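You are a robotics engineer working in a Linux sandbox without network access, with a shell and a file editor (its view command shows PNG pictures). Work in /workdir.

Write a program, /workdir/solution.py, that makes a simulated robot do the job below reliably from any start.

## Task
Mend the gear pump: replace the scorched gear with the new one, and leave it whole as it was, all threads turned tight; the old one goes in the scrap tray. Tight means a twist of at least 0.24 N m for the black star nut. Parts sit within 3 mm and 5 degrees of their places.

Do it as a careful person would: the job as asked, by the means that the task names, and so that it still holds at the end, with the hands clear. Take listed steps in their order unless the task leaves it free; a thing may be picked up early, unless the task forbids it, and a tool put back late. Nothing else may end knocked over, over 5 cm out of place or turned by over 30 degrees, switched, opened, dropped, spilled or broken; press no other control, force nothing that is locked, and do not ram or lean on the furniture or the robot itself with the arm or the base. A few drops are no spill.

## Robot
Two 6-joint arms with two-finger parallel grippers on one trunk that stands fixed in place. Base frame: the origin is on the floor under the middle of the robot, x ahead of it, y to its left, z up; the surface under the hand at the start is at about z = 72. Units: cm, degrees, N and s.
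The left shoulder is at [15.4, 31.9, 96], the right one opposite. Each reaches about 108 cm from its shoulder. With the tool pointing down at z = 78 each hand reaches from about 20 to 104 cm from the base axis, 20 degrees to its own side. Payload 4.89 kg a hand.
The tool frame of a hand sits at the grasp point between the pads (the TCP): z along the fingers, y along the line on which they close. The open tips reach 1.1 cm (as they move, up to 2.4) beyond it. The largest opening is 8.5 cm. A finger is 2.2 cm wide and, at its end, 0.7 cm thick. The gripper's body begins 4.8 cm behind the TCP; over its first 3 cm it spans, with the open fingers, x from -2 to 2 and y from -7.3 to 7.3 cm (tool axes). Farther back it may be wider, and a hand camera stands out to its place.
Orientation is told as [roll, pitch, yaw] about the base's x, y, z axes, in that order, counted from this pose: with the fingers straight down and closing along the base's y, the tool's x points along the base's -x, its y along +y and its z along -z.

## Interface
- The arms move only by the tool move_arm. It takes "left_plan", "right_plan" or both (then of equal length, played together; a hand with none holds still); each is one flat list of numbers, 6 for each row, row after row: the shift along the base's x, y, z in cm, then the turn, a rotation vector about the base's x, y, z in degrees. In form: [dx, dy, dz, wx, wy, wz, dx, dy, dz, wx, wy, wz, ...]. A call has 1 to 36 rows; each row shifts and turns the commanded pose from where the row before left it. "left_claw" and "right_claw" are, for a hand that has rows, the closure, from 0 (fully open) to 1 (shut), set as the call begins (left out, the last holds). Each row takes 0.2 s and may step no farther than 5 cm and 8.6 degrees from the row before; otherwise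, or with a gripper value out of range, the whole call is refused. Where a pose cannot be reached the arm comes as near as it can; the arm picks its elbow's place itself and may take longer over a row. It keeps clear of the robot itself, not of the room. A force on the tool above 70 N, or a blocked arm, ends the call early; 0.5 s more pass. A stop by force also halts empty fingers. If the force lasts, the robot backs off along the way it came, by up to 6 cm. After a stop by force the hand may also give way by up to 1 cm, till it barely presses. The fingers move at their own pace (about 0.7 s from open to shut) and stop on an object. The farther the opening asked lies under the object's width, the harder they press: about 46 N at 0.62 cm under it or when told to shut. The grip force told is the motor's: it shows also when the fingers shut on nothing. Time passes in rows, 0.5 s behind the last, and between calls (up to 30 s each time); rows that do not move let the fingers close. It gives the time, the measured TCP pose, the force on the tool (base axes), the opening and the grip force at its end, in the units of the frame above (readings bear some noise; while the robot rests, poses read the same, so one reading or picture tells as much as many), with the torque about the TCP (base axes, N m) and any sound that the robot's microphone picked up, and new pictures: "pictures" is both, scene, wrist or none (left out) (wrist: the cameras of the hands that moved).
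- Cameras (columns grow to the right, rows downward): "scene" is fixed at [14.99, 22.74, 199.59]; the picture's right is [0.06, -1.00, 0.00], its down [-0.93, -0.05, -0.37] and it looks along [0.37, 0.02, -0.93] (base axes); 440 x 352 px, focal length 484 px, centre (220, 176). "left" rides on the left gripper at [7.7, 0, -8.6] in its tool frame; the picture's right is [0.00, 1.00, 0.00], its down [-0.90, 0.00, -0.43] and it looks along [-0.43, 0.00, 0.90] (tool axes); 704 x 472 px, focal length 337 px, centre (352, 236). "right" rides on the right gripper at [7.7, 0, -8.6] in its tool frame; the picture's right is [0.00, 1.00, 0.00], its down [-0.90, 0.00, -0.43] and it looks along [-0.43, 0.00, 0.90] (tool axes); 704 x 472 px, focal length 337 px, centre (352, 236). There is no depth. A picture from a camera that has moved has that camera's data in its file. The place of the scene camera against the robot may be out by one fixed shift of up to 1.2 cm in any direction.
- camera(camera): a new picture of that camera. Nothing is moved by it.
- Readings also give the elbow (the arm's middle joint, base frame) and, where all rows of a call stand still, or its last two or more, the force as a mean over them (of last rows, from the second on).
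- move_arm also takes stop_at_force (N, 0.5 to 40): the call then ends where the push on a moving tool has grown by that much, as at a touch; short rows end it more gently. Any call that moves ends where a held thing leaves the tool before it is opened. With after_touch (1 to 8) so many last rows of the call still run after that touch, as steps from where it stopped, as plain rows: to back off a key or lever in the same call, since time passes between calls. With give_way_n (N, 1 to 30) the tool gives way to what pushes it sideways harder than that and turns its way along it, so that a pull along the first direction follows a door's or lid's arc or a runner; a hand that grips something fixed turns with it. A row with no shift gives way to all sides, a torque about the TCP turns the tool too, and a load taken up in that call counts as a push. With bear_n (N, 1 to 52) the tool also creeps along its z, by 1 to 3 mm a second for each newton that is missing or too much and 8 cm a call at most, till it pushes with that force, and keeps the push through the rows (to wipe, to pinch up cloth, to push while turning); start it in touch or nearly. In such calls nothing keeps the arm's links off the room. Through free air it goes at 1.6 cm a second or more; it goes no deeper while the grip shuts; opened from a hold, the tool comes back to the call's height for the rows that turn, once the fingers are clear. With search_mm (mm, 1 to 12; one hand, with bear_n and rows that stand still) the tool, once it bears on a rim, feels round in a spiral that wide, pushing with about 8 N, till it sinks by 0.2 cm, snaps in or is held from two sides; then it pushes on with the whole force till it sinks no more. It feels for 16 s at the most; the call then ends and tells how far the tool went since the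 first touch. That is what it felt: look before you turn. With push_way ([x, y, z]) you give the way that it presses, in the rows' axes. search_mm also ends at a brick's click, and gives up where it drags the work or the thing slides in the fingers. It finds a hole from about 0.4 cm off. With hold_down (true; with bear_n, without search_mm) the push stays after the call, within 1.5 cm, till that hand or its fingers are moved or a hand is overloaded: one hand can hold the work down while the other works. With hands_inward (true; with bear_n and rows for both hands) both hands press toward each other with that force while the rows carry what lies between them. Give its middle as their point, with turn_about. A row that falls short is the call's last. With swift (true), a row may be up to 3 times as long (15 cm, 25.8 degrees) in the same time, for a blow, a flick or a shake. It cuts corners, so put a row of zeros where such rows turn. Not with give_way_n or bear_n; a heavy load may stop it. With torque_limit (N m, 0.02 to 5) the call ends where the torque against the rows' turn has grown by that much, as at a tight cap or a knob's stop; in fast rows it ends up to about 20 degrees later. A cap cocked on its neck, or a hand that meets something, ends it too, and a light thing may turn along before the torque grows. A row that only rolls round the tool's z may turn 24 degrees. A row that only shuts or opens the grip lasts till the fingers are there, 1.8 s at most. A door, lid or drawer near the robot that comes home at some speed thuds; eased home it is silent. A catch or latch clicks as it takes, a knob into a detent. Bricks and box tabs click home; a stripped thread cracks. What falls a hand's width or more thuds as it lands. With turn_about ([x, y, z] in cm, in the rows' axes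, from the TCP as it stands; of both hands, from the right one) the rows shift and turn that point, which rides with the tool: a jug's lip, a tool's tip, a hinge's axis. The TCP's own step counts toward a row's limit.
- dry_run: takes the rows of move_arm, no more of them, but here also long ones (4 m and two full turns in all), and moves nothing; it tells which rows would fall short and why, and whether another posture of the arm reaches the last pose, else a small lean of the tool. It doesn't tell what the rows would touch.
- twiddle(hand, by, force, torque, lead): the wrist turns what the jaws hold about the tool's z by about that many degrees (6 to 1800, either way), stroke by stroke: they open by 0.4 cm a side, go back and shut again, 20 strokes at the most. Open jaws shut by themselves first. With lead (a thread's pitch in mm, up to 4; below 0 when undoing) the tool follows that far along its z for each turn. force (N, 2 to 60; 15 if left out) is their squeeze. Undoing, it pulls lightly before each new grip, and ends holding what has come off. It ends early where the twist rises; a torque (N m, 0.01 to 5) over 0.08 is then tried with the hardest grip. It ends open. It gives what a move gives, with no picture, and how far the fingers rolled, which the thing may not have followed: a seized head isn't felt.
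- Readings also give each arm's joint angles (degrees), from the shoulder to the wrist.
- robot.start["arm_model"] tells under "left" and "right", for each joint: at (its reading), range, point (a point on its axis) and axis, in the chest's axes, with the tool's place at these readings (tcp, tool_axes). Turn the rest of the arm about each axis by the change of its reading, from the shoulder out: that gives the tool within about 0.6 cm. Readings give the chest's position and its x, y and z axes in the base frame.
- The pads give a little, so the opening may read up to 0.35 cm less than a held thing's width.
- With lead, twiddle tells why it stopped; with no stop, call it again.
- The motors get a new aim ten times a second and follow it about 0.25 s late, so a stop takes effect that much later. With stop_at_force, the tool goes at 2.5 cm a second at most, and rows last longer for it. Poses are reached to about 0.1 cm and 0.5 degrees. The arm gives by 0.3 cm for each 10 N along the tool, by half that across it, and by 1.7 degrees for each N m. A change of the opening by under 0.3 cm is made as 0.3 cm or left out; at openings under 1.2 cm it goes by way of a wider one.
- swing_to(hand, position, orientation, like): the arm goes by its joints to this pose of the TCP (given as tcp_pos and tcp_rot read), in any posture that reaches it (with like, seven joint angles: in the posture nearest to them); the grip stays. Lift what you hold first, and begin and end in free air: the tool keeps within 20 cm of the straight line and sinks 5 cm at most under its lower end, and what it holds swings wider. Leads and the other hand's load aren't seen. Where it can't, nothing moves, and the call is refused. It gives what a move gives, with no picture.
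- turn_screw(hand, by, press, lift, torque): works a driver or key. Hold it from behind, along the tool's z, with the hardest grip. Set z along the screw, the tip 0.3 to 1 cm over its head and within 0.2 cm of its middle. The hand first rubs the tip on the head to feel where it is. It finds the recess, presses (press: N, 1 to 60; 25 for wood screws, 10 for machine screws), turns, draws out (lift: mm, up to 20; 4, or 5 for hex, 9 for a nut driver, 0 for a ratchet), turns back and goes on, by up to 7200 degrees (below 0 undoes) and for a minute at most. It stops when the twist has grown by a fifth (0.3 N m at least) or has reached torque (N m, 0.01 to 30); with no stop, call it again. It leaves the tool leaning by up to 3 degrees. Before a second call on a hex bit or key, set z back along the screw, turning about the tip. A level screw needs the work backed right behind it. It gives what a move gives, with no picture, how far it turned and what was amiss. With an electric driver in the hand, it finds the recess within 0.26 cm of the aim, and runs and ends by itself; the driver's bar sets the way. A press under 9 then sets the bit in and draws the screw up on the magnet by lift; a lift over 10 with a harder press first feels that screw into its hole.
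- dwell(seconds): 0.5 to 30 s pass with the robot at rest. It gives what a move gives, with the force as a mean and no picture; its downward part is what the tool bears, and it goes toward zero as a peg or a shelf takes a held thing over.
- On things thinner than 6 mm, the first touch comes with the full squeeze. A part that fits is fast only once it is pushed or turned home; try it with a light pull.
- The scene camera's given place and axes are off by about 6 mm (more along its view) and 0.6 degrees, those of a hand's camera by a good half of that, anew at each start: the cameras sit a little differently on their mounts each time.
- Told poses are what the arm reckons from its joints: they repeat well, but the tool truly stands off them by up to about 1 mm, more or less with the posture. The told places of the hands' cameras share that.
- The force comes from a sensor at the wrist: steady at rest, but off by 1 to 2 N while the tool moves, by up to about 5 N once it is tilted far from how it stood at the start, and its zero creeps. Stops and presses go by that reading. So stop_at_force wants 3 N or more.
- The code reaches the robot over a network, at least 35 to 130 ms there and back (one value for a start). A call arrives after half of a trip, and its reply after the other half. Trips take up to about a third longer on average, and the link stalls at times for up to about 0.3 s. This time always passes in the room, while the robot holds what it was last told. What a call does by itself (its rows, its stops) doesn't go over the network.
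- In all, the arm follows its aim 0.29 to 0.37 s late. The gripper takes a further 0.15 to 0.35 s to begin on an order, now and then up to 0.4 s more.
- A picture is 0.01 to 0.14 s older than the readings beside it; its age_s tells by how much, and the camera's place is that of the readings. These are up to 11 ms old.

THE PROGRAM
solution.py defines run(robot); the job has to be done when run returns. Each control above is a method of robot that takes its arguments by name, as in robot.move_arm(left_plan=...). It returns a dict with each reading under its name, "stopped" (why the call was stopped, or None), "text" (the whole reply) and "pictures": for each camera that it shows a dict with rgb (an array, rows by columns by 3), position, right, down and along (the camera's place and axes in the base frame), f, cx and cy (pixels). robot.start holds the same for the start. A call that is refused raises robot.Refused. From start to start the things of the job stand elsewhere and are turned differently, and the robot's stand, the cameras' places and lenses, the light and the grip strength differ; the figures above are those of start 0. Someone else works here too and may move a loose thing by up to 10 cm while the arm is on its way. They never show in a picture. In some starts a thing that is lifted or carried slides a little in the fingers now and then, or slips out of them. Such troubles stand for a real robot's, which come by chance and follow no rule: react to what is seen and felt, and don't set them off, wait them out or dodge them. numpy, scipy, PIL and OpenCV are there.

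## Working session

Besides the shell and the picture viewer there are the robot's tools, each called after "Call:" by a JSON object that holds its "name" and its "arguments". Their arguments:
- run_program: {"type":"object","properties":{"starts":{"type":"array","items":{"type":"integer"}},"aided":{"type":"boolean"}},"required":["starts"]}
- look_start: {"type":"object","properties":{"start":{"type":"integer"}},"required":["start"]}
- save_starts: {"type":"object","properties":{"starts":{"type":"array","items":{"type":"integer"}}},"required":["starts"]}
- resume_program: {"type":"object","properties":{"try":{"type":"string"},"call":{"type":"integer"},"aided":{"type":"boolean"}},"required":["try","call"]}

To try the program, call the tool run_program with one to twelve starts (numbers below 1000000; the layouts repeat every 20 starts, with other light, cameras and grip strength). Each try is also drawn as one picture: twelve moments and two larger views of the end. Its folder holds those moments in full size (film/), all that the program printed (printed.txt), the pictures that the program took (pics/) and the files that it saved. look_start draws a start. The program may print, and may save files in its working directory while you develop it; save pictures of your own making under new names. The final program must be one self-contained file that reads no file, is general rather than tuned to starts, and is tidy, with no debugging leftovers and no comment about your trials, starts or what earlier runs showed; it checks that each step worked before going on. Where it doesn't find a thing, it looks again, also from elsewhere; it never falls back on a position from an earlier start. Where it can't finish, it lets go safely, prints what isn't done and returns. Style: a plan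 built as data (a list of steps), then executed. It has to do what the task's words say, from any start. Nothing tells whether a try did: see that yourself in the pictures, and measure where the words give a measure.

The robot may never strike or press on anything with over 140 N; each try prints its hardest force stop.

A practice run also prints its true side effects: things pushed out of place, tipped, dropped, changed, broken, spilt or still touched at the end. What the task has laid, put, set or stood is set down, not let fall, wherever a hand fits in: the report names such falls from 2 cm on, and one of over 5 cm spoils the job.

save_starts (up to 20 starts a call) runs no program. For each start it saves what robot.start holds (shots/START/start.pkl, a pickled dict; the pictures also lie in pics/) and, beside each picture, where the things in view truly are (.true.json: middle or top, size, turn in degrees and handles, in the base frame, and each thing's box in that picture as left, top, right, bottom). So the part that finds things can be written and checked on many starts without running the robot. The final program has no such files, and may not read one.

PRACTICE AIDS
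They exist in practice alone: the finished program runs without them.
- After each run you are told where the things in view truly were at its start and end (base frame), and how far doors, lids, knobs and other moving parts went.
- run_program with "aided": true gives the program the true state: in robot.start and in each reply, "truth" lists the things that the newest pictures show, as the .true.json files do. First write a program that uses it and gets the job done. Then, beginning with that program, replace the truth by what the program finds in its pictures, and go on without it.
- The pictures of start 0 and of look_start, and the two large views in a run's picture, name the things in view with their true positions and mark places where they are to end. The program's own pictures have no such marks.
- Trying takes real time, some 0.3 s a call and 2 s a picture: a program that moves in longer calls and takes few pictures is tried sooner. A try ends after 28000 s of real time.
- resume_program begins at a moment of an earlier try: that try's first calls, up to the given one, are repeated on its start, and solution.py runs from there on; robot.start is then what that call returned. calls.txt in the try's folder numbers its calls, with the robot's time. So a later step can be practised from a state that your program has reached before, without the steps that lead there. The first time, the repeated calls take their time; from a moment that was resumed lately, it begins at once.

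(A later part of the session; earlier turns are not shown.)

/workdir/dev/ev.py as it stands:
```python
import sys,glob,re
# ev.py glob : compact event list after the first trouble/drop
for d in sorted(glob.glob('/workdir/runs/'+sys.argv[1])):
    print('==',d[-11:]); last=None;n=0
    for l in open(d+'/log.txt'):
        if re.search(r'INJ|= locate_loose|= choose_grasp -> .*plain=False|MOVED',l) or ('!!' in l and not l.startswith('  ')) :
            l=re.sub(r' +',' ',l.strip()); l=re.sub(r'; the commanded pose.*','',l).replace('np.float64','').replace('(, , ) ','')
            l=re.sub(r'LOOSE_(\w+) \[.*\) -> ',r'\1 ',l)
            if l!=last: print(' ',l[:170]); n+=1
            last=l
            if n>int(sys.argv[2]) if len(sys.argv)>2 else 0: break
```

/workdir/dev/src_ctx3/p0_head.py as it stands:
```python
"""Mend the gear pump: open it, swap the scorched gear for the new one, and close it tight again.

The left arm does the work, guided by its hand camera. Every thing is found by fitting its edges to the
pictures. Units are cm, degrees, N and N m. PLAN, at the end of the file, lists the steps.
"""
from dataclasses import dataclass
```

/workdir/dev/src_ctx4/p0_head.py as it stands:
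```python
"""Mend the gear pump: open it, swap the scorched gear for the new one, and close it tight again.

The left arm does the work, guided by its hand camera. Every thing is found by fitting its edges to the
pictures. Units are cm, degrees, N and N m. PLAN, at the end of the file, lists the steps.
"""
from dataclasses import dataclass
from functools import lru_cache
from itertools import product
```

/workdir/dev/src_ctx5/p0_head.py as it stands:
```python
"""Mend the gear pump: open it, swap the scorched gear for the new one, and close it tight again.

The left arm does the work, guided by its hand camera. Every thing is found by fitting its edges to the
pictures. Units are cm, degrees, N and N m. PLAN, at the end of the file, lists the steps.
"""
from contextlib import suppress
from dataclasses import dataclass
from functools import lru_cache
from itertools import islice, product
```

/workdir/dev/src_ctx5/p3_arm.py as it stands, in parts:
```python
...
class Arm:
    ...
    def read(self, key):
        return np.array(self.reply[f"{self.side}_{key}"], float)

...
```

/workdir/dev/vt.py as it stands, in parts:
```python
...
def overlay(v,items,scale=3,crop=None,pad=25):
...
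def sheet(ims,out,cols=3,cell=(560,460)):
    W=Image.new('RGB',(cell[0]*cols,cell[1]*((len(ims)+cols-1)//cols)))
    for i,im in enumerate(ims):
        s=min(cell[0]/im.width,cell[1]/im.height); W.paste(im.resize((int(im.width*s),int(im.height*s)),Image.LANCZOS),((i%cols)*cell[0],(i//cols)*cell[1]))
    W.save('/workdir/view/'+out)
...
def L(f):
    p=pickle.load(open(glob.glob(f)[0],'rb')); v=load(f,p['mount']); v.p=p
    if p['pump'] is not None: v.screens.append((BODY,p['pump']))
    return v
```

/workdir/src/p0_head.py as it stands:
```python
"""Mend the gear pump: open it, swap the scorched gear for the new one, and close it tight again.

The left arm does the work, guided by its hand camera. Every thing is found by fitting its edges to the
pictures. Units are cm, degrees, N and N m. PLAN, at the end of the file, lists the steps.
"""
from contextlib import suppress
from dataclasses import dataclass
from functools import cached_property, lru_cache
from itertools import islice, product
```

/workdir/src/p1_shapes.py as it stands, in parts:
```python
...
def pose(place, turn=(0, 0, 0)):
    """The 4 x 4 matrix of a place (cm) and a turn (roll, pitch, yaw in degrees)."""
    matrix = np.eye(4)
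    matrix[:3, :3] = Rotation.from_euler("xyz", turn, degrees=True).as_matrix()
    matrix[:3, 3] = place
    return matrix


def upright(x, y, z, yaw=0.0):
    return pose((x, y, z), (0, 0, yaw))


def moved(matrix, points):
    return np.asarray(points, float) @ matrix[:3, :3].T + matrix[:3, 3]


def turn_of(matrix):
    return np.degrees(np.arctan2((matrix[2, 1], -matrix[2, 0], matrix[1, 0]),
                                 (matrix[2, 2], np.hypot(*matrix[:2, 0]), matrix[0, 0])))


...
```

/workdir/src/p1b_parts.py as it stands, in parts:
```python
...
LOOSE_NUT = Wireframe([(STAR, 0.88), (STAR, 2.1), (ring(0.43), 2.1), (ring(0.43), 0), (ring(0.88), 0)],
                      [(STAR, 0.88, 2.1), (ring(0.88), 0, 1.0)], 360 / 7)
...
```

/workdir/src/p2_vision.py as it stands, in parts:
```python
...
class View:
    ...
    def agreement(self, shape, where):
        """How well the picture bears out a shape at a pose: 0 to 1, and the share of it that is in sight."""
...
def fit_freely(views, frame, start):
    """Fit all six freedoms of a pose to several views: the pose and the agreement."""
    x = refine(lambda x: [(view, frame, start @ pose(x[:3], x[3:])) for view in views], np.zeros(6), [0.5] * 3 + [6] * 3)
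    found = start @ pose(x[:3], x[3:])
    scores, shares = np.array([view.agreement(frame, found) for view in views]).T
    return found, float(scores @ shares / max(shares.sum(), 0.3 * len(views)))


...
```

Call:
{"name": "run_program", "arguments": {"starts": [40,41,42,43], "aided": true}}

```text
start 40: the program ran to its end; ended at 1342 s after 772 calls; force stops 0; side effects: none; picture: runs/026_start40/film.png
truly, at the start (base frame, cm): new gear middle [57.6, 8.5, 75.5], turned -61.0 degrees; bronze wear plate middle [59.5, 25.0, 78.6], turned -90.0 degrees; gear pump cover middle [59.5, 25.0, 80.3], turned -90.0 degrees; black star nut middle [59.5, 29.7, 82.3], turned -90.0 degrees; black star nut middle [59.5, 20.3, 82.3], turned -90.0 degrees; scrap top [70.0, 47.0, 72.4], turned -90.0 degrees; wooden gear holder middle [57.6, 8.5, 72.9], turned -61.0 degrees; thin blue hose middle [59.2, -17.7, 72.4]; thin blue hose middle [48.5, -17.7, 72.4]; thin blue hose middle [69.9, -17.7, 72.4]; blue hose coupler middle [56.9, -28.2, 72.8], turned -127.0 degrees; blue hose coupler middle [50.8, -28.2, 72.8], turned -146.0 degrees; blue hose coupler middle [61.5, -28.2, 72.8], turned -146.0 degrees; gear pump leaflet middle [88.9, 20.2, 85.3], turned -96.0 degrees; blue hose coupler middle [46.2, -28.2, 72.8], turned -127.0 degrees; blue hose coupler middle [67.6, -28.2, 72.8], turned -127.0 degrees
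truly, at the end (base frame, cm): steel drive gear middle [59.5, 26.6, 78.3], turned -90.0 degrees; new gear middle [57.6, 8.5, 75.5], turned -61.0 degrees; bronze wear plate middle [59.5, 25.0, 78.6], turned -90.0 degrees; gear pump cover middle [43.4, 42.8, 77.8], turned -90.0 degrees; black star nut middle [73.2, 31.6, 73.0], turned -136.0 degrees; black star nut middle [73.6, 23.1, 73.0], turned -160.0 degrees; scorched gear middle [59.5, 23.4, 78.3], turned -72.0 degrees; scrap top [70.0, 47.0, 72.4], turned -90.0 degrees; scrap tray middle [70.0, 47.0, 73.5], turned -90.0 degrees
Trouble with the step to t: the first nut is not to be seen.
Trouble with the step to t: the first nut is not to be seen.
Trouble with the step to t: the first nut is not to be seen.
Trouble with the step to t: a pose is out of reach.
Trouble with the step to t: the first nut is not to be seen.
Trouble with the step to take off the second nut: the fingers met something on their way to the second nut.
Trouble with the step to t: the fingers cannot get at the cover.
Trouble with the step to t: the fingers cannot get at the cover.
Trouble with the step to t: the fingers cannot get at the cover.
Trouble with the step to t: the fingers cannot get at the cover.
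Trouble with the step to t: the fingers cannot get at the cover.
Trouble with the step to t: the fingers cannot get at the cover.
Not done: t; r; d; r; d; r; d; r; t; r.

start 41: the program ran to its end; ended at 506 s after 385 calls; force stops 0; side effects: none; picture: runs/026_start41/film.png
truly, at the start (base frame, cm): new gear middle [55.9, 0.5, 75.5], turned -50.0 degrees; bronze wear plate middle [49.5, 20.0, 78.6], turned -90.0 degrees; gear pump cover middle [49.5, 20.0, 80.3], turned -90.0 degrees; black star nut middle [49.5, 24.7, 82.3], turned -90.0 degrees; black star nut middle [49.5, 15.3, 82.3], turned -90.0 degrees; scrap top [60.0, 42.0, 72.4], turned -90.0 degrees; scrap tray middle [60.0, 42.0, 73.5], turned -90.0 degrees; wooden gear holder middle [55.9, 0.5, 72.9], turned -50.0 degrees; gear pump leaflet middle [78.2, 27.2, 85.3], turned -89.0 degrees; thin blue hose middle [59.9, -22.7, 72.4]; thin blue hose middle [49.2, -22.7, 72.4]
truly, at the end (base frame, cm): new gear middle [55.9, 0.5, 75.5], turned -50.0 degrees; bronze wear plate middle [49.5, 20.0, 78.6], turned -90.0 degrees; gear pump cover middle [49.5, 20.0, 80.3], turned -90.0 degrees; black star nut middle [63.5, 10.1, 73.7], turned 0.0 degrees; scrap top [60.0, 42.0, 72.4], turned -90.0 degrees; gear pump leaflet middle [78.2, 27.2, 85.3], turned -89.0 degrees; wooden gear holder middle [55.9, 0.5, 72.9], turned -50.0 degrees; scrap tray middle [60.0, 42.0, 73.5], turned -90.0 degrees; blue hose coupler middle [36.2, -33.2, 72.8], turned -127.0 degrees; thin blue hose middle [59.9, -22.7, 72.4]
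Trouble with the step to t: the fingers cannot get at the first nut.
Trouble with the step to t: the fingers cannot get at the first nut.
Trouble with the step to t: the fingers cannot get at the first nut.
Trouble with the step to t: the fingers cannot get at the first nut.
Trouble with the step to t: the fingers cannot get at the first nut.
Trouble with the step to t: the fingers cannot get at the first nut.
Not done: t; r; take off the second nut; take off the cover; t; t; r; d; r; d; r; d; r; t; r.

start 42: the program ran to its end; ended at 495 s after 414 calls; force stops 0; side effects: none; picture: runs/026_start42/film.png
truly, at the start (base frame, cm): new gear middle [56.9, -0.4, 75.5], turned -121.0 degrees; bronze wear plate middle [54.5, 20.0, 78.6], turned -90.0 degrees; gear pump cover middle [54.5, 20.0, 80.3], turned -90.0 degrees; black star nut middle [54.5, 24.7, 82.3], turned -90.0 degrees; black star nut middle [54.5, 15.3, 82.3], turned -90.0 degrees; scrap top [65.0, 42.0, 72.4], turned -90.0 degrees; wooden gear holder middle [56.9, -0.4, 72.9], turned -121.0 degrees; scrap tray middle [65.0, 42.0, 73.5], turned -90.0 degrees; thin blue hose middle [43.5, -22.7, 72.4]; thin blue hose middle [54.2, -22.7, 72.4]
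truly, at the end (base frame, cm): new gear middle [56.9, -0.4, 75.5], turned -121.0 degrees; bronze wear plate middle [54.5, 20.0, 78.6], turned -90.0 degrees; gear pump cover middle [54.5, 20.0, 80.3], turned -90.0 degrees; black star nut middle [68.3, 26.1, 73.7], turned 0.0 degrees; black star nut middle [54.5, 15.3, 82.3], turned -90.0 degrees; scrap top [65.0, 42.0, 72.4], turned -90.0 degrees; gear pump leaflet middle [85.4, 25.8, 85.3], turned -91.0 degrees; scrap tray middle [65.0, 42.0, 73.5], turned -90.0 degrees; wooden gear holder middle [56.9, -0.4, 72.9], turned -121.0 degrees
Trouble with the step to t: the fingers cannot get at the first nut.
Trouble with the step to t: the fingers cannot get at the first nut.
Trouble with the step to t: the fingers cannot get at the first nut.
Trouble with the step to t: the fingers cannot get at the first nut.
Trouble with the step to t: the fingers cannot get at the first nut.
Trouble with the step to t: the fingers cannot get at the first nut.
Not done: t; r; take off the second nut; take off the cover; t; t; r; d; r; d; r; d; r; t; r.

start 43: the program ran to its end; ended at 449 s after 365 calls; force stops 0; side effects: none; picture: runs/026_start43/film.png
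truly, at the start (base frame, cm): new gear middle [67.4, 2.1, 75.5], turned -90.0 degrees; bronze wear plate middle [59.5, 25.0, 78.6], turned -90.0 degrees; gear pump cover middle [59.5, 25.0, 80.3], turned -90.0 degrees; black star nut middle [59.5, 29.7, 82.3], turned -90.0 degrees; black star nut middle [59.5, 20.3, 82.3], turned -90.0 degrees; scrap top [70.0, 47.0, 72.4], turned -90.0 degrees; wooden gear holder middle [67.4, 2.1, 72.9], turned -90.0 degrees; scrap tray middle [70.0, 47.0, 73.5], turned -90.0 degrees; thin blue hose middle [59.2, -17.7, 72.4]; thin blue hose middle [48.5, -17.7, 72.4]; thin blue hose middle [69.9, -17.7, 72.4]
truly, at the end (base frame, cm): new gear middle [67.4, 2.1, 75.5], turned -90.0 degrees; bronze wear plate middle [59.5, 25.0, 78.6], turned -90.0 degrees; gear pump cover middle [59.5, 25.0, 80.3], turned -90.0 degrees; black star nut middle [49.6, 31.1, 73.7], turned 0.0 degrees; black star nut middle [59.5, 20.3, 82.3], turned -90.0 degrees; scrap tray middle [70.0, 47.0, 73.5], turned -90.0 degrees; gear pump leaflet middle [87.9, 22.2, 85.3], turned -92.0 degrees
Trouble with the step to t: the fingers cannot get at the first nut.
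Trouble with the step to t: the fingers cannot get at the first nut.
Trouble with the step to t: the fingers cannot get at the first nut.
Trouble with the step to t: the fingers cannot get at the first nut.
Trouble with the step to t: the fingers cannot get at the first nut.
Trouble with the step to t: the fingers cannot get at the first nut.
Not done: t; r; take off the second nut; take off the cover; t; t; r; d; r; d; r; d; r; t; r.
```

```bash
cd /workdir && python dev/ev.py '026_*' 14 | cut -c1-200; grep -E "SNAP|PIC|fit_freely|locate_loose|INJ|!!" runs/026_start40/log.txt | sed -n 18,70p | cut -c1-190
```

```text
== 026_start40
  = choose_grasp -> G<[73.42 29.24 74.43] [ 0. 53. -97.8]> open5.05 plain=False rest<[0. 1.16 1.67] [-90. 30. 180.]> yaw90 [20.2s]
  INJ tip 90 first nut -> [([13.4, 5.9, 1.8], -1.0, 90), ([-0.0, -4.7, 10.4], -90.0, 0)]
  = locate_loose(NUT ((<[65.78 43.51 76.45] [-110.3 22. 81.8]>, 0.39), (<[71.11 31.2 73.64] [-33.6 72.6 -34.1]>, 0.35), (<[59.76 29.51 81.16] [ -0.8 -5.4 -84.5]>, 0.12)) [4
  !! find Trouble('the first nut is not to be seen')
  = locate_loose(NUT ((<[54.71 26.48 79.56] [82.1 0.3 90. ]>, 0.47), (<[58.67 22.56 83.62] [100.6 -38.4 -96.5]>, 0.43), (<[58.18 10.96 76. ] [ 99.4 11.7 121.2]>, 0.39), (<[
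  !! find Trouble('the first nut is not to be seen')
  = locate_loose(NUT ((<[57.12 26.22 73.42] [-97.5 -55.6 96.5]>, 0.69), (<[54.67 22.71 77.27] [82.4 11.9 88.5]>, 0.53), (<[59.41 29.77 81.28] [ -0.6 3.6 -90.4]>, 0.11)) [5.
  !! find Trouble('the first nut is not to be seen')
  !! find Trouble('a pose is out of reach')
  = locate_loose(NUT ((<[57.09 25.32 73.77] [ 93.8 7.5 -89.5]>, 0.71), (<[58.46 23.99 85.18] [ 97.7 14.8 -87.1]>, 0.40), (<[56.93 23.95 80.7 ] [ 94. -6. -90.6]>, 0.39), (<[
  !! find Trouble('the first nut is not to be seen')
  = choose_grasp -> G<[72.84 28.38 74.52] [ 0. 53. -90.4]> open5.05 plain=False rest<[-0. 0. 2.1] [180. 0. 1.8]> yaw90 [3.8s]
  INJ tip 180 first nut -> [([13.7, 6.6, 1.1], -136.0, 0), ([-0.0, -4.7, 10.4], -90.0, 0)]
  = locate_loose(NUT ((<[73.09 31.59 71.96] [ -0.9 0.1 -148.7]>, 0.74), (<[55.28 26.5 73.81] [81.3 16.7 89. ]>, 0.69), (<[82.1 4.45 75.4 ] [-129.4 -17.9 98.4]>, 0.61), (<[5
  !! take_off Trouble('the fingers met something on their way to the second nut')
== 026_start41
  = choose_grasp -> G<[63.13 24.59 74.67] [ 0. 53. -104.5]> open5.05 plain=False rest<[0. 1.16 1.67] [-90. 0. 180.]> yaw90 [22.4s]
  INJ tip 90 first nut -> [([0.1, 4.7, 10.4], -90.0, 0), ([14.1, -9.9, 1.8], 0.0, 90)]
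  !! pick Trouble('the fingers cannot get at the first nut')
== 026_start42
  = choose_grasp -> G<[67.86 25.12 74.75] [ 0. -37. 57.6]> open5.05 plain=False rest<[0. 1.16 1.67] [ -90. 60. -180.]> yaw-90 [18.8s]
  INJ tip 90 first nut -> [([13.9, 6.1, 1.8], 0.0, 90), ([0.1, -4.7, 10.4], -90.0, 0)]
  !! pick Trouble('the fingers cannot get at the first nut')
== 026_start43
  = choose_grasp -> G<[72.85 32.9 74.71] [ 0. 45. 111.1]> open5.05 plain=False rest<[ 0. -1.16 1.54] [ 90. -0. 180.]> yaw-90 [22.1s]
  INJ tip 90 first nut -> [([-9.9, 6.1, 1.7], 0.0, 90), ([0.0, -4.7, 10.3], -90.0, 0)]
  !! pick Trouble('the fingers cannot get at the first nut')
  SNAP s01 choose_grasp:first nut lastpic v017
   PIC v018 #136
 INJ tip 90 first nut -> [([13.4, 5.9, 1.8], -1.0, 90), ([-0.0, -4.7, 10.4], -90.0, 0)]
   PIC v019 #149
   PIC v020 #154
   PIC v021 #159
   = fit_freely((, , ) LOOSE_NUT <[73.5  32.18 73.57] [-90.  30. 180.]>) -> (<[73.47 32.07 73.51] [ -92.1   24.6 -179.1]>, 0.27) 
   = fit_freely((, , ) LOOSE_NUT <[73.47 32.07 73.51] [ -92.1   24.6 -179.1]>) -> (<[73.42 32.06 73.49] [ -92.6   22.3 -179.4]>, 0.27) 
   = fit_freely((, , ) LOOSE_NUT <[73.5  29.09 73.36] [  87.4   22.3 -179.4]>) -> (<[73.4  29.12 73.57] [  88.9   17.2 -179.6]>, 0.26) 
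  SNAP s02 search_for:first nut lastpic v021
    PIC v022 #163
    PIC v023 #166
    PIC v024 #169
   = locate_loose((, , ) LOOSE_NUT [76557] (<[59.5  29.72 81.1 ] [  0.  -0. -90.]>) ) -> ((<[65.78 43.51 76.45] [-110.3   22.    81.8]>, 0.39), (<[71.11 31.2  73.64] [-33.6  72.6 -34.1]>, 0.
   PIC v025 #173
   PIC v026 #177
   PIC v027 #181
   = fit_freely((, , ) LOOSE_NUT <[65.78 43.51 76.45] [-110.3   22.    81.8]>) -> (<[65.81 43.38 76.31] [-107.7   25.    82.9]>, 0.10) 
   = fit_freely((, , ) LOOSE_NUT <[65.81 43.38 76.31] [-107.7   25.    82.9]>) -> (<[65.82 43.32 76.28] [-107.7   27.8   80.7]>, 0.11) 
   = fit_freely((, , ) LOOSE_NUT <[62.95 43.36 75.48] [72.3 27.8 80.7]>) -> (<[62.91 43.33 75.52] [71.6 31.9 77.9]>, 0.11) 
   PIC v028 #185
   PIC v029 #190
   PIC v030 #195
   = fit_freely((, , ) LOOSE_NUT <[71.11 31.2  73.64] [-33.6  72.6 -34.1]>) -> (<[71.15 31.3  73.76] [-11.9  74.1 -13. ]>, 0.14) 
   = fit_freely((, , ) LOOSE_NUT <[71.15 31.3  73.76] [-11.9  74.1 -13. ]>) -> (<[71.17 31.29 73.77] [-8.5 75.1 -9.4]>, 0.14) 
   = fit_freely((, , ) LOOSE_NUT <[74.05 31.26 74.53] [171.5  75.1  -9.4]>) -> (<[74.1 31.3 74.6] [172.1  72.3  -7.5]>, 0.12) 
 !! find Trouble('the first nut is not to be seen')
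   PIC v031 #202
   PIC v032 #207
   PIC v033 #212
   = fit_freely((, , ) LOOSE_NUT <[73.5  32.18 73.57] [-90.  30. 180.]>) -> (<[73.4  32.09 73.4 ] [ -90.1   24.  -175.5]>, 0.26) 
   = fit_freely((, , ) LOOSE_NUT <[73.4  32.09 73.4 ] [ -90.1   24.  -175.5]>) -> (<[73.4  32.08 73.39] [ -89.8   22.6 -175.1]>, 0.26) 
   = fit_freely((, , ) LOOSE_NUT <[73.65 29.11 73.4 ] [  90.2   22.6 -175.1]>) -> (<[73.63 29.08 73.49] [  92.7   21.9 -174.6]>, 0.23) 
  SNAP s03 search_for:first nut lastpic v033
    PIC v034 #216
    PIC v035 #219
    PIC v036 #222
   = locate_loose((, , ) LOOSE_NUT [110895] (<[59.5  29.72 81.1 ] [  0.  -0. -90.]>) ) -> ((<[54.71 26.48 79.56] [82.1  0.3 90. ]>, 0.47), (<[58.67 22.56 83.62] [100.6 -38.4 -96.5]>, 0.43), 
   PIC v037 #226
   PIC v038 #230
   PIC v039 #234
   = fit_freely((, , ) LOOSE_NUT <[54.71 26.48 79.56] [82.1  0.3 90. ]>) -> (<[54.79 26.48 79.66] [83.8  0.5 90.7]>, 0.06) 
   = fit_freely((, , ) LOOSE_NUT <[54.79 26.48 79.66] [83.8  0.5 90.7]>) -> (<[54.86 26.47 79.56] [84.8  3.2 85.1]>, 0.07) 
   = fit_freely((, , ) LOOSE_NUT <[57.82 26.23 79.83] [-95.2   3.2  85.1]>) -> (<[57.83 26.12 79.8 ] [-97.1   0.5  82.6]>, 0.07) 
   PIC v040 #238
   PIC v041 #242
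   PIC v042 #246
   = fit_freely((, , ) LOOSE_NUT <[58.67 22.56 83.62] [100.6 -38.4 -96.5]>) -> (<[58.64 22.68 83.8 ] [ 105.6  -37.1 -102.2]>, 0.09) 
   = fit_freely((, , ) LOOSE_NUT <[58.64 22.68 83.8 ] [ 105.6  -37.1 -102.2]>) -> (<[58.71 22.7  83.81] [ 113.6  -36.3 -107.4]>, 0.10) 
   = fit_freely((, , ) LOOSE_NUT <[55.89 22.84 82.84] [ -66.4  -36.3 -107.4]>) -> (<[55.84 22.79 82.8 ] [ -64.2  -33.8 -104.8]>, 0.10) 
   PIC v043 #250
   PIC v044 #254
   PIC v045 #258
```

```bash
cd /workdir && cat > dev/t34.py <<'E'
exec(open('/workdir/dev/vt.py').read())
ims=[]
def show(run,ks,fr,sc=5):
    V=[L(f'/workdir/runs/{run}/v{k:03d}.pkl') for k in ks]
    T=[t for t in V[0].truth if 'nut' in t['name'] and t['tilt']>45][0]; best=(None,0)
    for yaw in (0,180):
      for sp in range(0,52,6):
        w=pose(T['centre'],(90,0,T['yaw']+yaw))@upright(0,0,-1.05,sp)
        best=max(best,fit_freely(V,fr,w),key=lambda f:f[1])
    w,s=best
    print(run,T['centre'],round(s,2),moved(w,(0,0,1.05)),turn_of(w),[np.round(v.agreement(fr,w),2) for v in V],'flip',fit_freely(V,fr,w@fr.flip)[1])
    ims.extend(overlay(v,[(fr,w)],sc,pad=50) for v in V)
show('026_start40',(19,20,21),LOOSE_NUT)
show('026_start40',(22,23,24),LOOSE_NUT,8)
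show('026_start42',(19,20,21),LOOSE_NUT)
sheet(ims,'o.png',3,(400,330))
E
python dev/t34.py; grep -E "fit_freely" runs/026_start4[123]/log.txt | cut -c1-170 | awk 'NR<4 || (NR>18&&NR<22) || (NR>36&&NR<40)'
```

```text
026_start40 [72.9, 30.9, 73.7] 0.63 [72.875 30.97  73.552] [ 89.586 -26.484  -0.656] [array([0.64, 0.67]), array([0.61, 0.84]), array([0.66, 0.83])] flip 0.4677916229616753
026_start40 [72.9, 30.9, 73.7] 0.53 [72.876 30.926 73.428] [ 90.379 -26.333  -0.726] [array([0.49, 0.77]), array([0., 0.]), array([0.57, 0.72])] flip 0.3800554074576162
026_start42 [68.3, 26.1, 73.7] 0.63 [68.267 26.11  73.51 ] [ 88.672 -34.24    0.705] [array([0.66, 0.8 ]), array([0.57, 0.75]), array([0.65, 0.82])] flip 0.4783614013857891
runs/026_start41/log.txt:   = fit_freely((, , ) LOOSE_NUT <[63.39 11.14 73.62] [-90.   0. 180.]>) -> (<[63.37 11.19 73.56] [ -89.4    6.8 -179.9]>, 0.47) 
runs/026_start41/log.txt:   = fit_freely((, , ) LOOSE_NUT <[63.37 11.19 73.56] [ -89.4    6.8 -179.9]>) -> (<[63.36 11.19 73.57] [ -89.5    8.7 -179.7]>, 0.47) 
runs/026_start41/log.txt:   = fit_freely((, , ) LOOSE_NUT <[63.38  8.21 73.59] [  90.5    8.7 -179.7]>) -> (<[63.36  8.23 73.63] [  90.5    8.4 -179.6]>, 0.36) 
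runs/026_start42/log.txt:   = fit_freely((, , ) LOOSE_NUT <[68.43 27.21 73.56] [ -90.   60. -180.]>) -> (<[68.27 27.16 73.49] [ -87.8   60.4 -178.1]>, 0.63) 
runs/026_start42/log.txt:   = fit_freely((, , ) LOOSE_NUT <[68.27 27.16 73.49] [ -87.8   60.4 -178.1]>) -> (<[68.27 27.16 73.49] [ -87.7   60.5 -178.1]>, 0.63) 
runs/026_start42/log.txt:   = fit_freely((, , ) LOOSE_NUT <[68.26 24.18 73.55] [  92.3   60.5 -178.1]>) -> (<[68.27 24.2  73.53] [  90.7   60.6 -179.2]>, 0.48) 
runs/026_start43/log.txt:   = fit_freely((, , ) LOOSE_NUT <[49.47 29.81 73.54] [ 90.  -0. 180.]>) -> (<[49.68 29.97 73.57] [  89.2   -7.6 -178.5]>, 0.54) 
runs/026_start43/log.txt:   = fit_freely((, , ) LOOSE_NUT <[49.68 29.97 73.57] [  89.2   -7.6 -178.5]>) -> (<[49.68 29.97 73.57] [  89.2   -8.2 -178.5]>, 0.54) 
runs/026_start43/log.txt:   = fit_freely((, , ) LOOSE_NUT <[49.61 32.95 73.61] [ -90.8   -8.2 -178.5]>) -> (<[49.61 32.94 73.61] [ -90.7   -8.5 -178.6]>, 0.41) 
```

View /workdir/view/o.png

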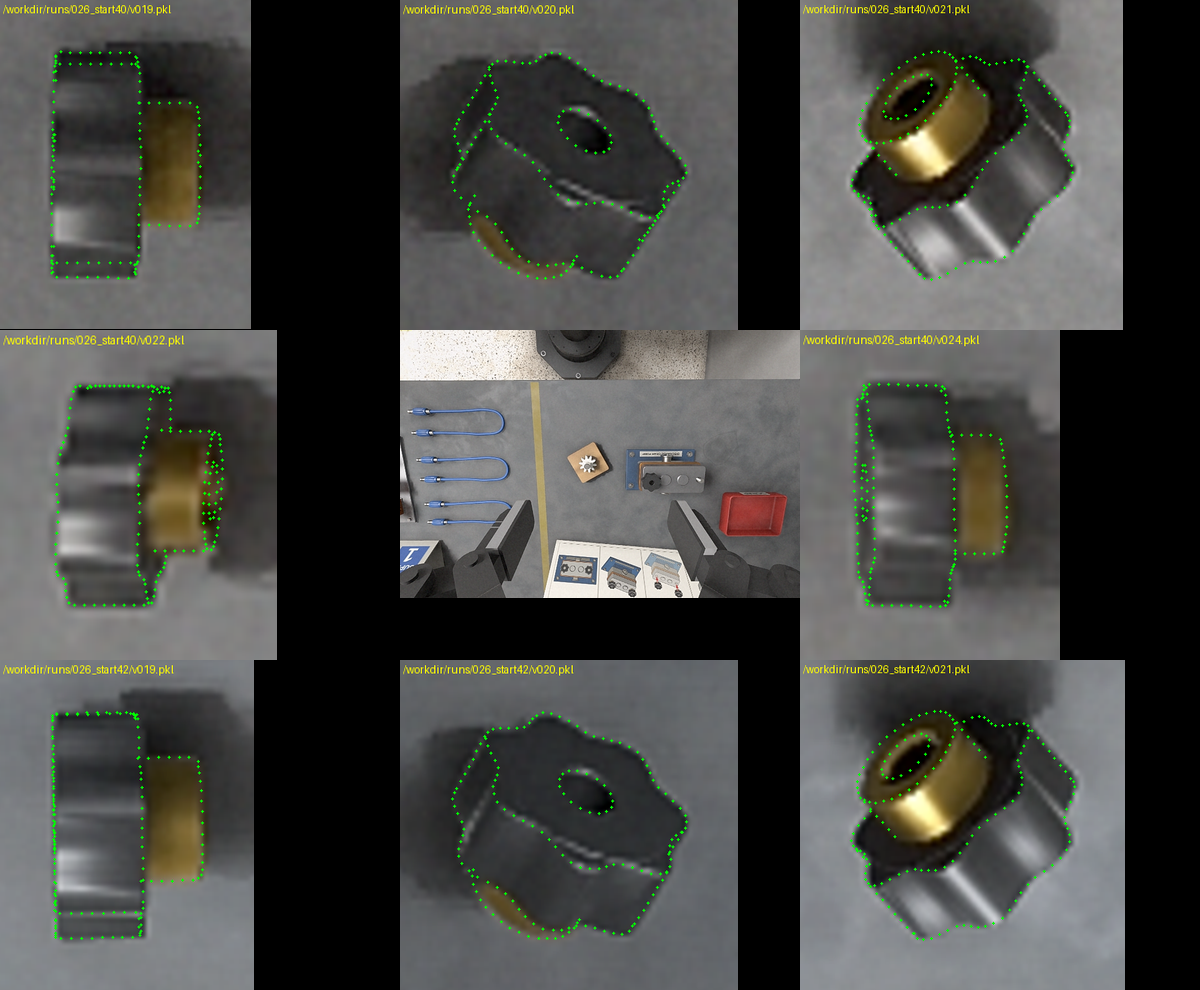

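```bash
cd /workdir && grep -n -B7 "out of reach" runs/026_start40/log.txt | head -12 | cut -c1-230; grep -n -B12 -A3 "met something" runs/026_start40/log.txt | head -22 | cut -c1-230; grep -n -B3 -A14 "INJ tip 180" runs/026_start40/log.txt | cut -c1-200 | head -8;  grep -n -B16 "INJ tip 180" runs/026_start40/log.txt | cut -c1-200
```

```text
581-   PIC v058 #319
582-   #321 t599  p[63.96 31.92 86.32] r[-0.2  0.1 -0.2] F[ 0.1  0.9 -0.1] Tz-0.04 g8.52/0.1 
583-   #322 t604 left_c=0.00 p[76.72 23.72 86.36] r[  0.    0.  114.7] F[-0.1  0.6  0.4] Tz-0.03 g8.52/0.1 
584-   #323 t605 stop_a=12 left_c=0.00 p[76.75 23.78 85.42] r[  0.    0.  114.7] F[0.1 0.2 1. ] Tz0.01 g8.52/0.0 
585-   PIC v059 #324
586-   #326 t606  p[76.76 23.78 86.34] r[  0.    0.  114.7] F[-0.3  0.7  0.6] Tz-0.01 g8.52/0.1 
587-   #327 t614 left_c=0.00 p[78.06 39.48 86.35] r[  -0.1   -0.1 -125.1] F[ 0.2 -0.2  0. ] Tz-0.02 g8.52/0.0 
588:  !! look_round Trouble('a pose is out of reach')
589: !! find Trouble('a pose is out of reach')
850-    > see_nut( second nut)
851-     PIC v086 #490
852-     = locate( NUT <[59.5  20.32 81.5 ] [  0.  -0. -90.]> 1.00) -> (<[59.33 20.33 81.5 ] [   0.    -0.  -102.4]>, 0.66) 
853-     = locate( NUT <[59.5  20.32 81.19] [  0.  -0. -90.]> 0.30) -> (<[59.46 20.32 81.19] [   0.    -0.  -102.7]>, 0.84) 
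854-    = see_nut -> True 
855-   = look_down_on -> True 
856-  > keep_spot( second nut)
857-  > pick( second nut)
858-   > choose_grasp( second nut)
859-   = choose_grasp -> G<[59.5  20.32 84.31] [ 0. -0.  0.]> open4.6 plain=True rest<[0. 0. 0.] [ 0. -0.  0.]> yaw0 
860-   #492 t908 left_c=0.46 p[59.08 21.04 89.31] r[ 0.  -0.1  0. ] F[-0.3  0.6  0.6] Tz-0.02 g4.64/0.1 
861-   #493 t911 stop_a=6 p[59.07 21.01 85.34] r[-0.2 -0.1  0. ] F[0.  0.9 1.9] Tz0.0 g4.64/0.0  stopped in row 13 (left hand): the force on the tool changed by as much as was asked; the commanded pose now lies on the row's line, 
862:  !! pick Trouble('the fingers met something on their way to the second nut')
863: !! take_off Trouble('the fingers met something on their way to the second nut')
864- > recover()
865-  #494 t913  p[59.06 21.08 85.39] r[-0.1 -0.2  0. ] F[-0.1 -0.8  2.5] Tz0.0 g4.64/0.3 
866-  #495 t914  p[59.1  21.09 89.35] r[ 0.  -0.2  0. ] F[-0.1  0.2 -0.4] Tz-0.02 g4.64/0.0 
757-  > release()
758-   #454 t832 left_c=0.41 p[73.2  30.68 74.81] r[  0.2 -37.3  89.7] F[0.4 1.7 1.6] Tz0.07 g5.04/0.1 
759-   #455 t834  p[73.19 27.03 79.56] r[  0.2 -37.3  89.7] F[0.2 1.6 1.6] Tz0.04 g5.04/0.0 
760: INJ tip 180 first nut -> [([13.7, 6.6, 1.1], -136.0, 0), ([-0.0, -4.7, 10.4], -90.0, 0)]
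761- > take_off( first nut)
762-  > find( first nut)
763-   SNAP s07 search_for:first nut lastpic v078
764-   > search_for( first nut)
744-  #444 t791  p[72.42 29.14 87.96] r[  0.3  52.9 -90.3] F[-1.   2.5  1.2] Tz-0.09 g3.28/46.5 HELD [-0.38 -0.04 -1.92] yaw 1.0 tilt 90
745-  #445 t794  p[72.44 29.15 88.01] r[ -0.1   0.1 -90.4] F[0.3 0.6 0.2] Tz-0.05 g3.28/47.0 HELD [-0.35  0.06 -1.91] yaw 38.0 tilt 37
746-  #446 t800  p[73.17 30.66 87.93] r[ 0.1  0.1 89.8] F[ 0.2  0.3 -0.4] Tz-0.02 g3.28/46.8 HELD [-0.36 -0.03 -1.93] yaw -142.0 tilt 37
747-  #447 t804  p[73.18 30.66 87.94] r[  0.2 -37.4  89.7] F[0.2 1.5 1. ] Tz0.05 g3.28/46.9 HELD [-0.39 -0.02 -1.89] yaw -135.0 tilt 1
748-  #448 t804  p[73.18 30.65 87.94] r[  0.2 -37.3  89.7] F[0.1 1.3 1.2] Tz0.05 g3.28/46.2 HELD [-0.38 -0.02 -1.9 ] yaw -135.0 tilt 1
749-  #449 t810 stop_a=12 p[73.23 30.67 77.7 ] r[  0.2 -37.3  89.7] F[-0.1  1.4  1.9] Tz0.02 g3.28/46.5 HELD [-0.35 -0.07 -2.  ] yaw -135.0 tilt 1
750-  > see_grip()
751-   PIC v078 #450
752-   = locate_in_hand( LOOSE_NUT <[ 0.42  0.   -1.14] [142.7   1.1 -88.6]>) -> (<[-0.01  0.04 -0.5 ] [133.1  14.2 -77.1]>, 0.33) [16.0s]
753-  = see_grip -> False [16.1s]
754-  #451 t827 stop_a=12 p[73.23 30.67 77.71] r[  0.2 -37.3  89.7] F[0.2 1.4 1.3] Tz0.06 g3.28/46.8 HELD [-0.36 -0.07 -2.  ] yaw -136.0 tilt 1
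755-  #452 t829 stop_a=5 p[73.17 30.69 75.48] r[  0.2 -37.4  89.7] F[-0.1  1.8  1.8] Tz0.03 g3.28/47.2 HELD [-0.36 -0.03 -1.97] yaw -136.0 tilt 1
756-  #453 t831 stop_a=4 p[73.2  30.67 74.81] r[  0.2 -37.3  89.7] F[0.8 1.7 2.6] Tz0.1 g3.28/47.1 HELD [-0.3  -0.   -1.92] yaw -136.0 tilt 1 stopped in row 8 (left hand): the force on the tool change
757-  > release()
758-   #454 t832 left_c=0.41 p[73.2  30.68 74.81] r[  0.2 -37.3  89.7] F[0.4 1.7 1.6] Tz0.07 g5.04/0.1 
759-   #455 t834  p[73.19 27.03 79.56] r[  0.2 -37.3  89.7] F[0.2 1.6 1.6] Tz0.04 g5.04/0.0 
760: INJ tip 180 first nut -> [([13.7, 6.6, 1.1], -136.0, 0), ([-0.0, -4.7, 10.4], -90.0, 0)]
```

View /workdir/runs/026_start40/film.png

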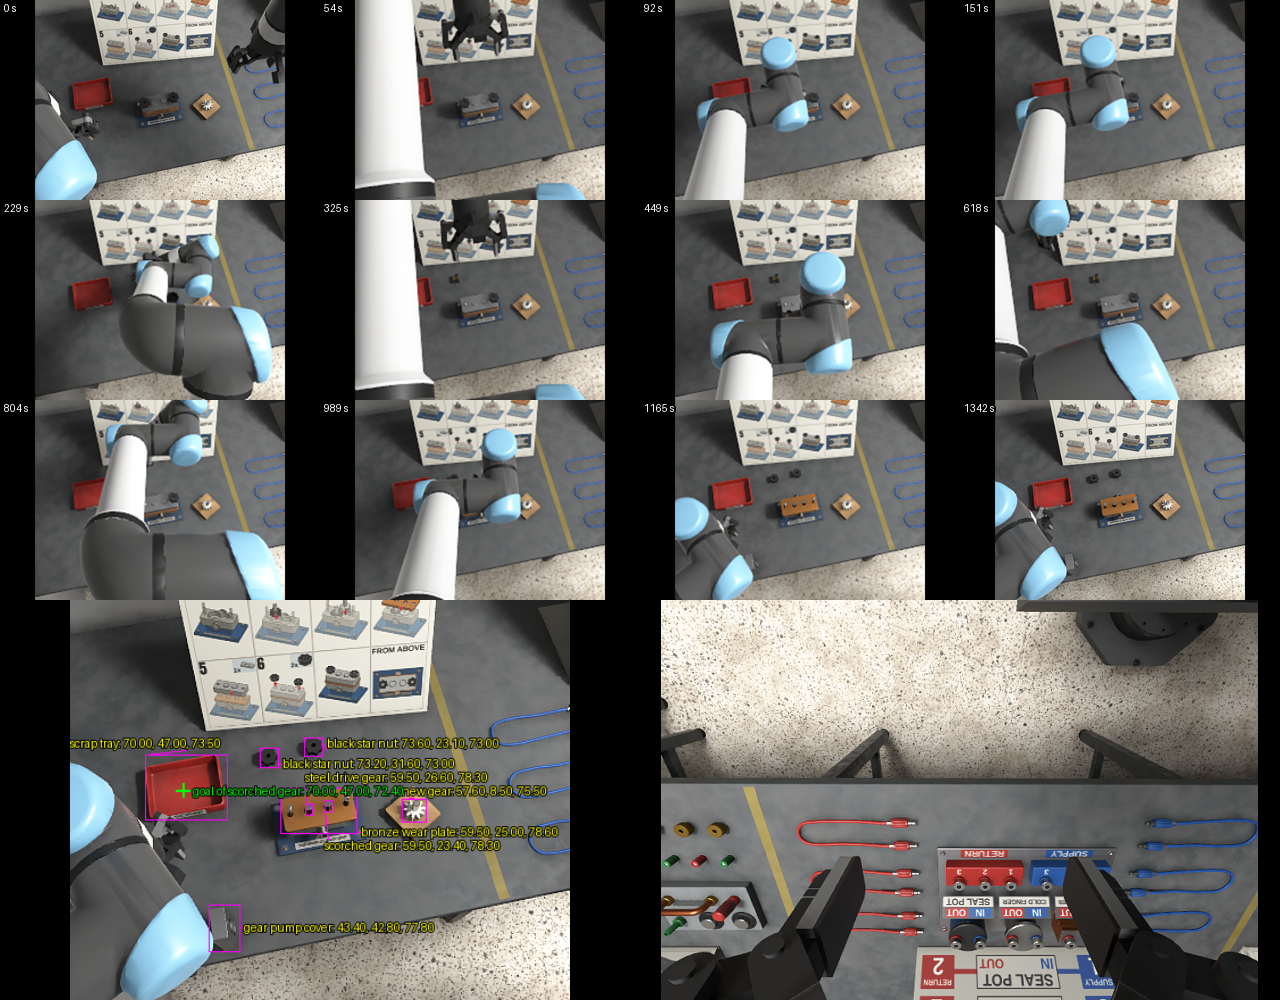

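```bash
cd /workdir && awk '/SNAP s01/{f=1} f{print; if(++n>32) exit}' runs/026_start40/log.txt | cut -c1-420; sed -n 118,135p runs/026_start40/calls.txt | cut -c1-260
```

```text
  SNAP s01 choose_grasp:first nut lastpic v017
  > choose_grasp( first nut)
  = choose_grasp -> G<[73.42 29.24 74.43] [  0.   53.  -97.8]> open5.05 plain=False rest<[0.   1.16 1.67] [-90.  30. 180.]> yaw90 [20.2s]
  #121 t208  p[73.64 30.92 86.86] r[-0.1  0.   0. ] F[-0.6  0.7 -0.3] Tz0.0 g4.56/0.0 
  #122 t209  p[73.64 30.91 86.84] r[-0.1  0.   0. ] F[-0.1  0.6  0. ] Tz0.0 g4.56/0.1 
  #123 t213  p[72.94 25.18 86.85] r[ -0.2   0.1 -97.9] F[0.2 0.7 0.3] Tz0.0 g4.56/0.1 
  #124 t218  p[72.94 25.18 86.9 ] r[  0.   53.  -97.8] F[0.  1.7 1.3] Tz0.04 g4.56/0.1 
  #125 t219 left_c=0.41 p[72.93 25.19 86.89] r[  0.   53.1 -97.8] F[-0.4  1.7  1.8] Tz-0.01 g5.08/0.0 
  #126 t224 stop_a=12 left_c=0.41 p[72.91 25.2  77.39] r[  0.   53.1 -97.8] F[-0.4  2.   1.7] Tz-0.03 g5.08/0.1 
  #127 t227 stop_a=6 p[73.5  29.12 74.37] r[  0.   53.1 -97.8] F[-0.5  2.   1.7] Tz0.0 g5.08/0.0 
  #128 t229 left_c=1.00 p[73.5  29.12 74.37] r[  0.   53.1 -97.8] F[0.2 1.7 1.8] Tz0.07 g3.24/46.8 HELD [-0.13  0.04 -2.28] yaw -171.0 tilt 1
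 > lift()
  #129 t231 stop_a=20 p[73.5  29.14 76.37] r[  0.   53.  -97.8] F[-0.4  2.5  0.8] Tz-0.04 g3.24/47.5 HELD [-0.04  0.04 -2.33] yaw -171.0 tilt 1
 > set_down( <[73.5  32.18 73.57] [-90.  30. 180.]>)
  #130 t233  p[73.43 29.13 88.84] r[  0.   53.1 -97.8] F[-0.2  1.6  0.9] Tz0.02 g3.24/46.6 HELD [-0.06  0.01 -2.32] yaw -171.0 tilt 1
  #131 t236  p[73.43 29.16 88.8 ] r[  0.1   0.1 -97.8] F[-0.5  0.4 -0.4] Tz-0.02 g3.24/47.2 HELD [-0.05  0.06 -2.3 ] yaw -178.0 tilt 53
  #132 t242  p[73.48 29.57 88.86] r[ 0.1  0.  89.7] F[-0.1  0.8 -0.7] Tz0.0 g3.24/47.0 HELD [-0.07 -0.02 -2.26] yaw 9.0 tilt 53
  #133 t246  p[73.47 29.66 88.83] r[  0.2 -37.   89.6] F[0.7 2.  1.5] Tz0.08 g3.24/46.6 HELD [-0.03 -0.03 -2.27] yaw -1.0 tilt 90
  #134 t247  p[73.47 29.68 88.84] r[  0.3 -37.   89.6] F[0.9 1.3 1.1] Tz0.09 g3.24/47.1 HELD [-0.05 -0.03 -2.26] yaw -1.0 tilt 90
  #135 t252 stop_a=12 p[73.47 29.63 78.29] r[  0.2 -37.   89.6] F[-0.3  2.3  1.6] Tz0.01 g3.24/46.7 HELD [-0.04 -0.03 -2.33] yaw -1.0 tilt 90
  > see_grip()
   PIC v018 #136
   = locate_in_hand( LOOSE_NUT <[ 0.96 -0.   -2.92] [-49.   23.5 109.2]>) -> (<[ 0.8  -0.02 -3.26] [-45.9  22.5 110.3]>, 0.60) [2.4s]
  = see_grip -> True [2.4s]
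  #137 t256 stop_a=12 p[73.45 29.44 78.52] r[  0.1 -39.9  89.8] F[0.2 1.4 1.1] Tz0.07 g3.24/47.0 HELD [-0.05 -0.05 -2.33] yaw -2.0 tilt 93
  #138 t258 stop_a=5 p[73.47 29.47 76.27] r[  0.  -40.   89.8] F[-0.2  2.   1.8] Tz0.05 g3.24/46.8 HELD [-0.04 -0.03 -2.28] yaw -2.0 tilt 93
  #139 t260 stop_a=4 p[73.49 29.45 75.5 ] r[  0.  -40.   89.8] F[0.1 2.4 2.2] Tz0.05 g3.24/47.2 HELD [-0.05 -0.   -2.31] yaw -2.0 tilt 93 stopped in row 9 (left hand): the force on the tool changed by as much as was asked; the commanded pose now lies on the row's line, as far along as the tool got
  > release()
   #140 t262 left_c=0.41 p[73.49 29.45 75.5 ] r[  0.  -40.   89.8] F[0.  2.1 1. ] Tz0.04 g5.04/0.0 
   #141 t264  p[73.41 25.6  80.12] r[  0.  -40.   89.8] F[-0.3  2.1  0.7] Tz0.0 g5.04/0.0 
 INJ tip 90 first nut -> [([13.4, 5.9, 1.8], -1.0, 90), ([-0.0, -4.7, 10.4], -90.0, 0)]
 > find( first nut)
  > look_round( first nut <[73.5  32.18 73.57] [-90.  30. 180.]>)
118 206.3 s dry_run
119 206.8 s dry_run
120 206.9 s dry_run
121 208.3 s move_arm
122 209.3 s move_arm
123 213.1 s move_arm
124 217.7 s move_arm
125 218.8 s move_arm
126 223.6 s move_arm
127 227.0 s move_arm
128 229.3 s move_arm
129 231.1 s move_arm
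130 233.1 s move_arm
131 236.3 s move_arm
132 242.5 s move_arm
133 246.1 s move_arm
134 247.1 s move_arm
135 252.3 s move_arm
```

```bash
cd /workdir && awk '/INJ tip 90/{f=1} f&&/^ *#/{print; if(++n>22) exit}' runs/026_start40/log.txt | cut -c1-330
```

```text
   #143 t265  p[73.41 25.6  86.88] r[  0.  -40.   89.8] F[-0.3  1.7  1. ] Tz0.01 g5.04/0.0 
   #144 t268  p[73.47 25.56 86.9 ] r[ 0.   0.  89.8] F[ 0.2 -0.2  0.3] Tz-0.01 g5.04/0.1 
   #145 t272  p[64.46 30.7  86.88] r[-0.2 -0.1 -0.2] F[0.2 0.5 0.3] Tz0.0 g5.04/0.1 
   #146 t272  p[64.46 30.68 86.89] r[-0.2 -0.1 -0.1] F[0.3 0.8 0.2] Tz0.0 g5.04/0.1 
   #147 t274 left_c=0.00 p[64.46 30.69 86.89] r[-0.2 -0.1 -0.1] F[0.6 0.7 0. ] Tz-0.01 g8.52/0.0 
   #148 t276 stop_a=12 left_c=0.00 p[64.45 30.69 85.72] r[-0.2 -0.1 -0.1] F[0.7 0.4 0.5] Tz0.01 g8.52/0.1 
   #151 t277  p[64.44 30.66 86.61] r[-0.2 -0.1 -0.1] F[ 0.1  0.7 -0.2] Tz-0.02 g8.52/0.1 
   #152 t281 left_c=0.00 p[77.29 22.53 86.61] r[  0.    0.  114.8] F[-0.4  0.7  0.1] Tz0.0 g8.52/0.1 
   #153 t282 stop_a=12 left_c=0.00 p[77.3  22.54 85.66] r[  0.1   0.  114.8] F[0.  0.5 0.6] Tz-0.01 g8.52/0.1 
   #156 t284  p[77.28 22.55 86.59] r[  0.    0.  114.8] F[-0.1  0.5 -0.3] Tz-0.01 g8.52/0.1 
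   #157 t291 left_c=0.00 p[78.52 38.22 86.61] r[  -0.2   -0.1 -124.9] F[0.1 0.5 0.5] Tz-0.01 g8.52/0.1 
   #158 t292 stop_a=12 left_c=0.00 p[78.52 38.19 85.65] r[  -0.2   -0.1 -124.9] F[0.3 0.6 0.7] Tz-0.02 g8.52/0.1 
    #160 t294  p[78.56 38.23 86.84] r[  -0.2   -0.1 -124.9] F[-0.2  0.4  0.7] Tz-0.04 g8.52/0.1 
    #161 t299 left_c=0.00 p[ 55.43  39.23 105.89] r[ 0.  15.1 -0.3] F[-0.1  1.8  0. ] Tz0.06 g8.52/0.1 
    #162 t300 left_c=0.00 p[ 55.43  39.19 105.9 ] r[ 0.  15.2 -0.4] F[-0.2  1.8 -0.2] Tz0.06 g8.52/0.0 
    #164 t303 left_c=0.00 p[ 55.39  11.14 105.87] r[ 0.1 15.1 -0.4] F[-1.4  1.4  0.5] Tz0.06 g8.52/0.1 
    #165 t304 left_c=0.00 p[ 55.39  11.15 105.88] r[ 0.  15.1 -0.4] F[-1.1  1.3  0.2] Tz0.06 g8.52/0.0 
    #167 t307 left_c=0.00 p[ 61.42  25.23 107.85] r[-0.3 25.1 -0.1] F[-0.9  0.8  1.2] Tz0.08 g8.52/0.0 
    #168 t308 left_c=0.00 p[ 61.4   25.2  107.85] r[-0.3 25.1 -0.1] F[-1.1  1.2  0.8] Tz0.1 g8.52/0.0 
   #171 t327 left_c=0.00 p[55.3  43.69 87.95] r[-0.2  0.2  0. ] F[0.  0.2 0. ] Tz-0.01 g8.52/0.1 
   #172 t328 left_c=0.00 p[55.31 43.69 87.94] r[-0.2  0.2  0. ] F[0.  0.4 0.3] Tz0.0 g8.52/0.0 
   #175 t332 left_c=0.00 p[68.11 35.51 87.96] r[  0.1  -0.1 114.9] F[ 0.3  1.  -0.3] Tz-0.01 g8.52/0.0 
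   #176 t333 left_c=0.00 p[68.11 35.53 87.95] r[  0.1  -0.1 114.9] F[ 0.2  1.1 -0.2] Tz-0.01 g8.52/0.0 
```

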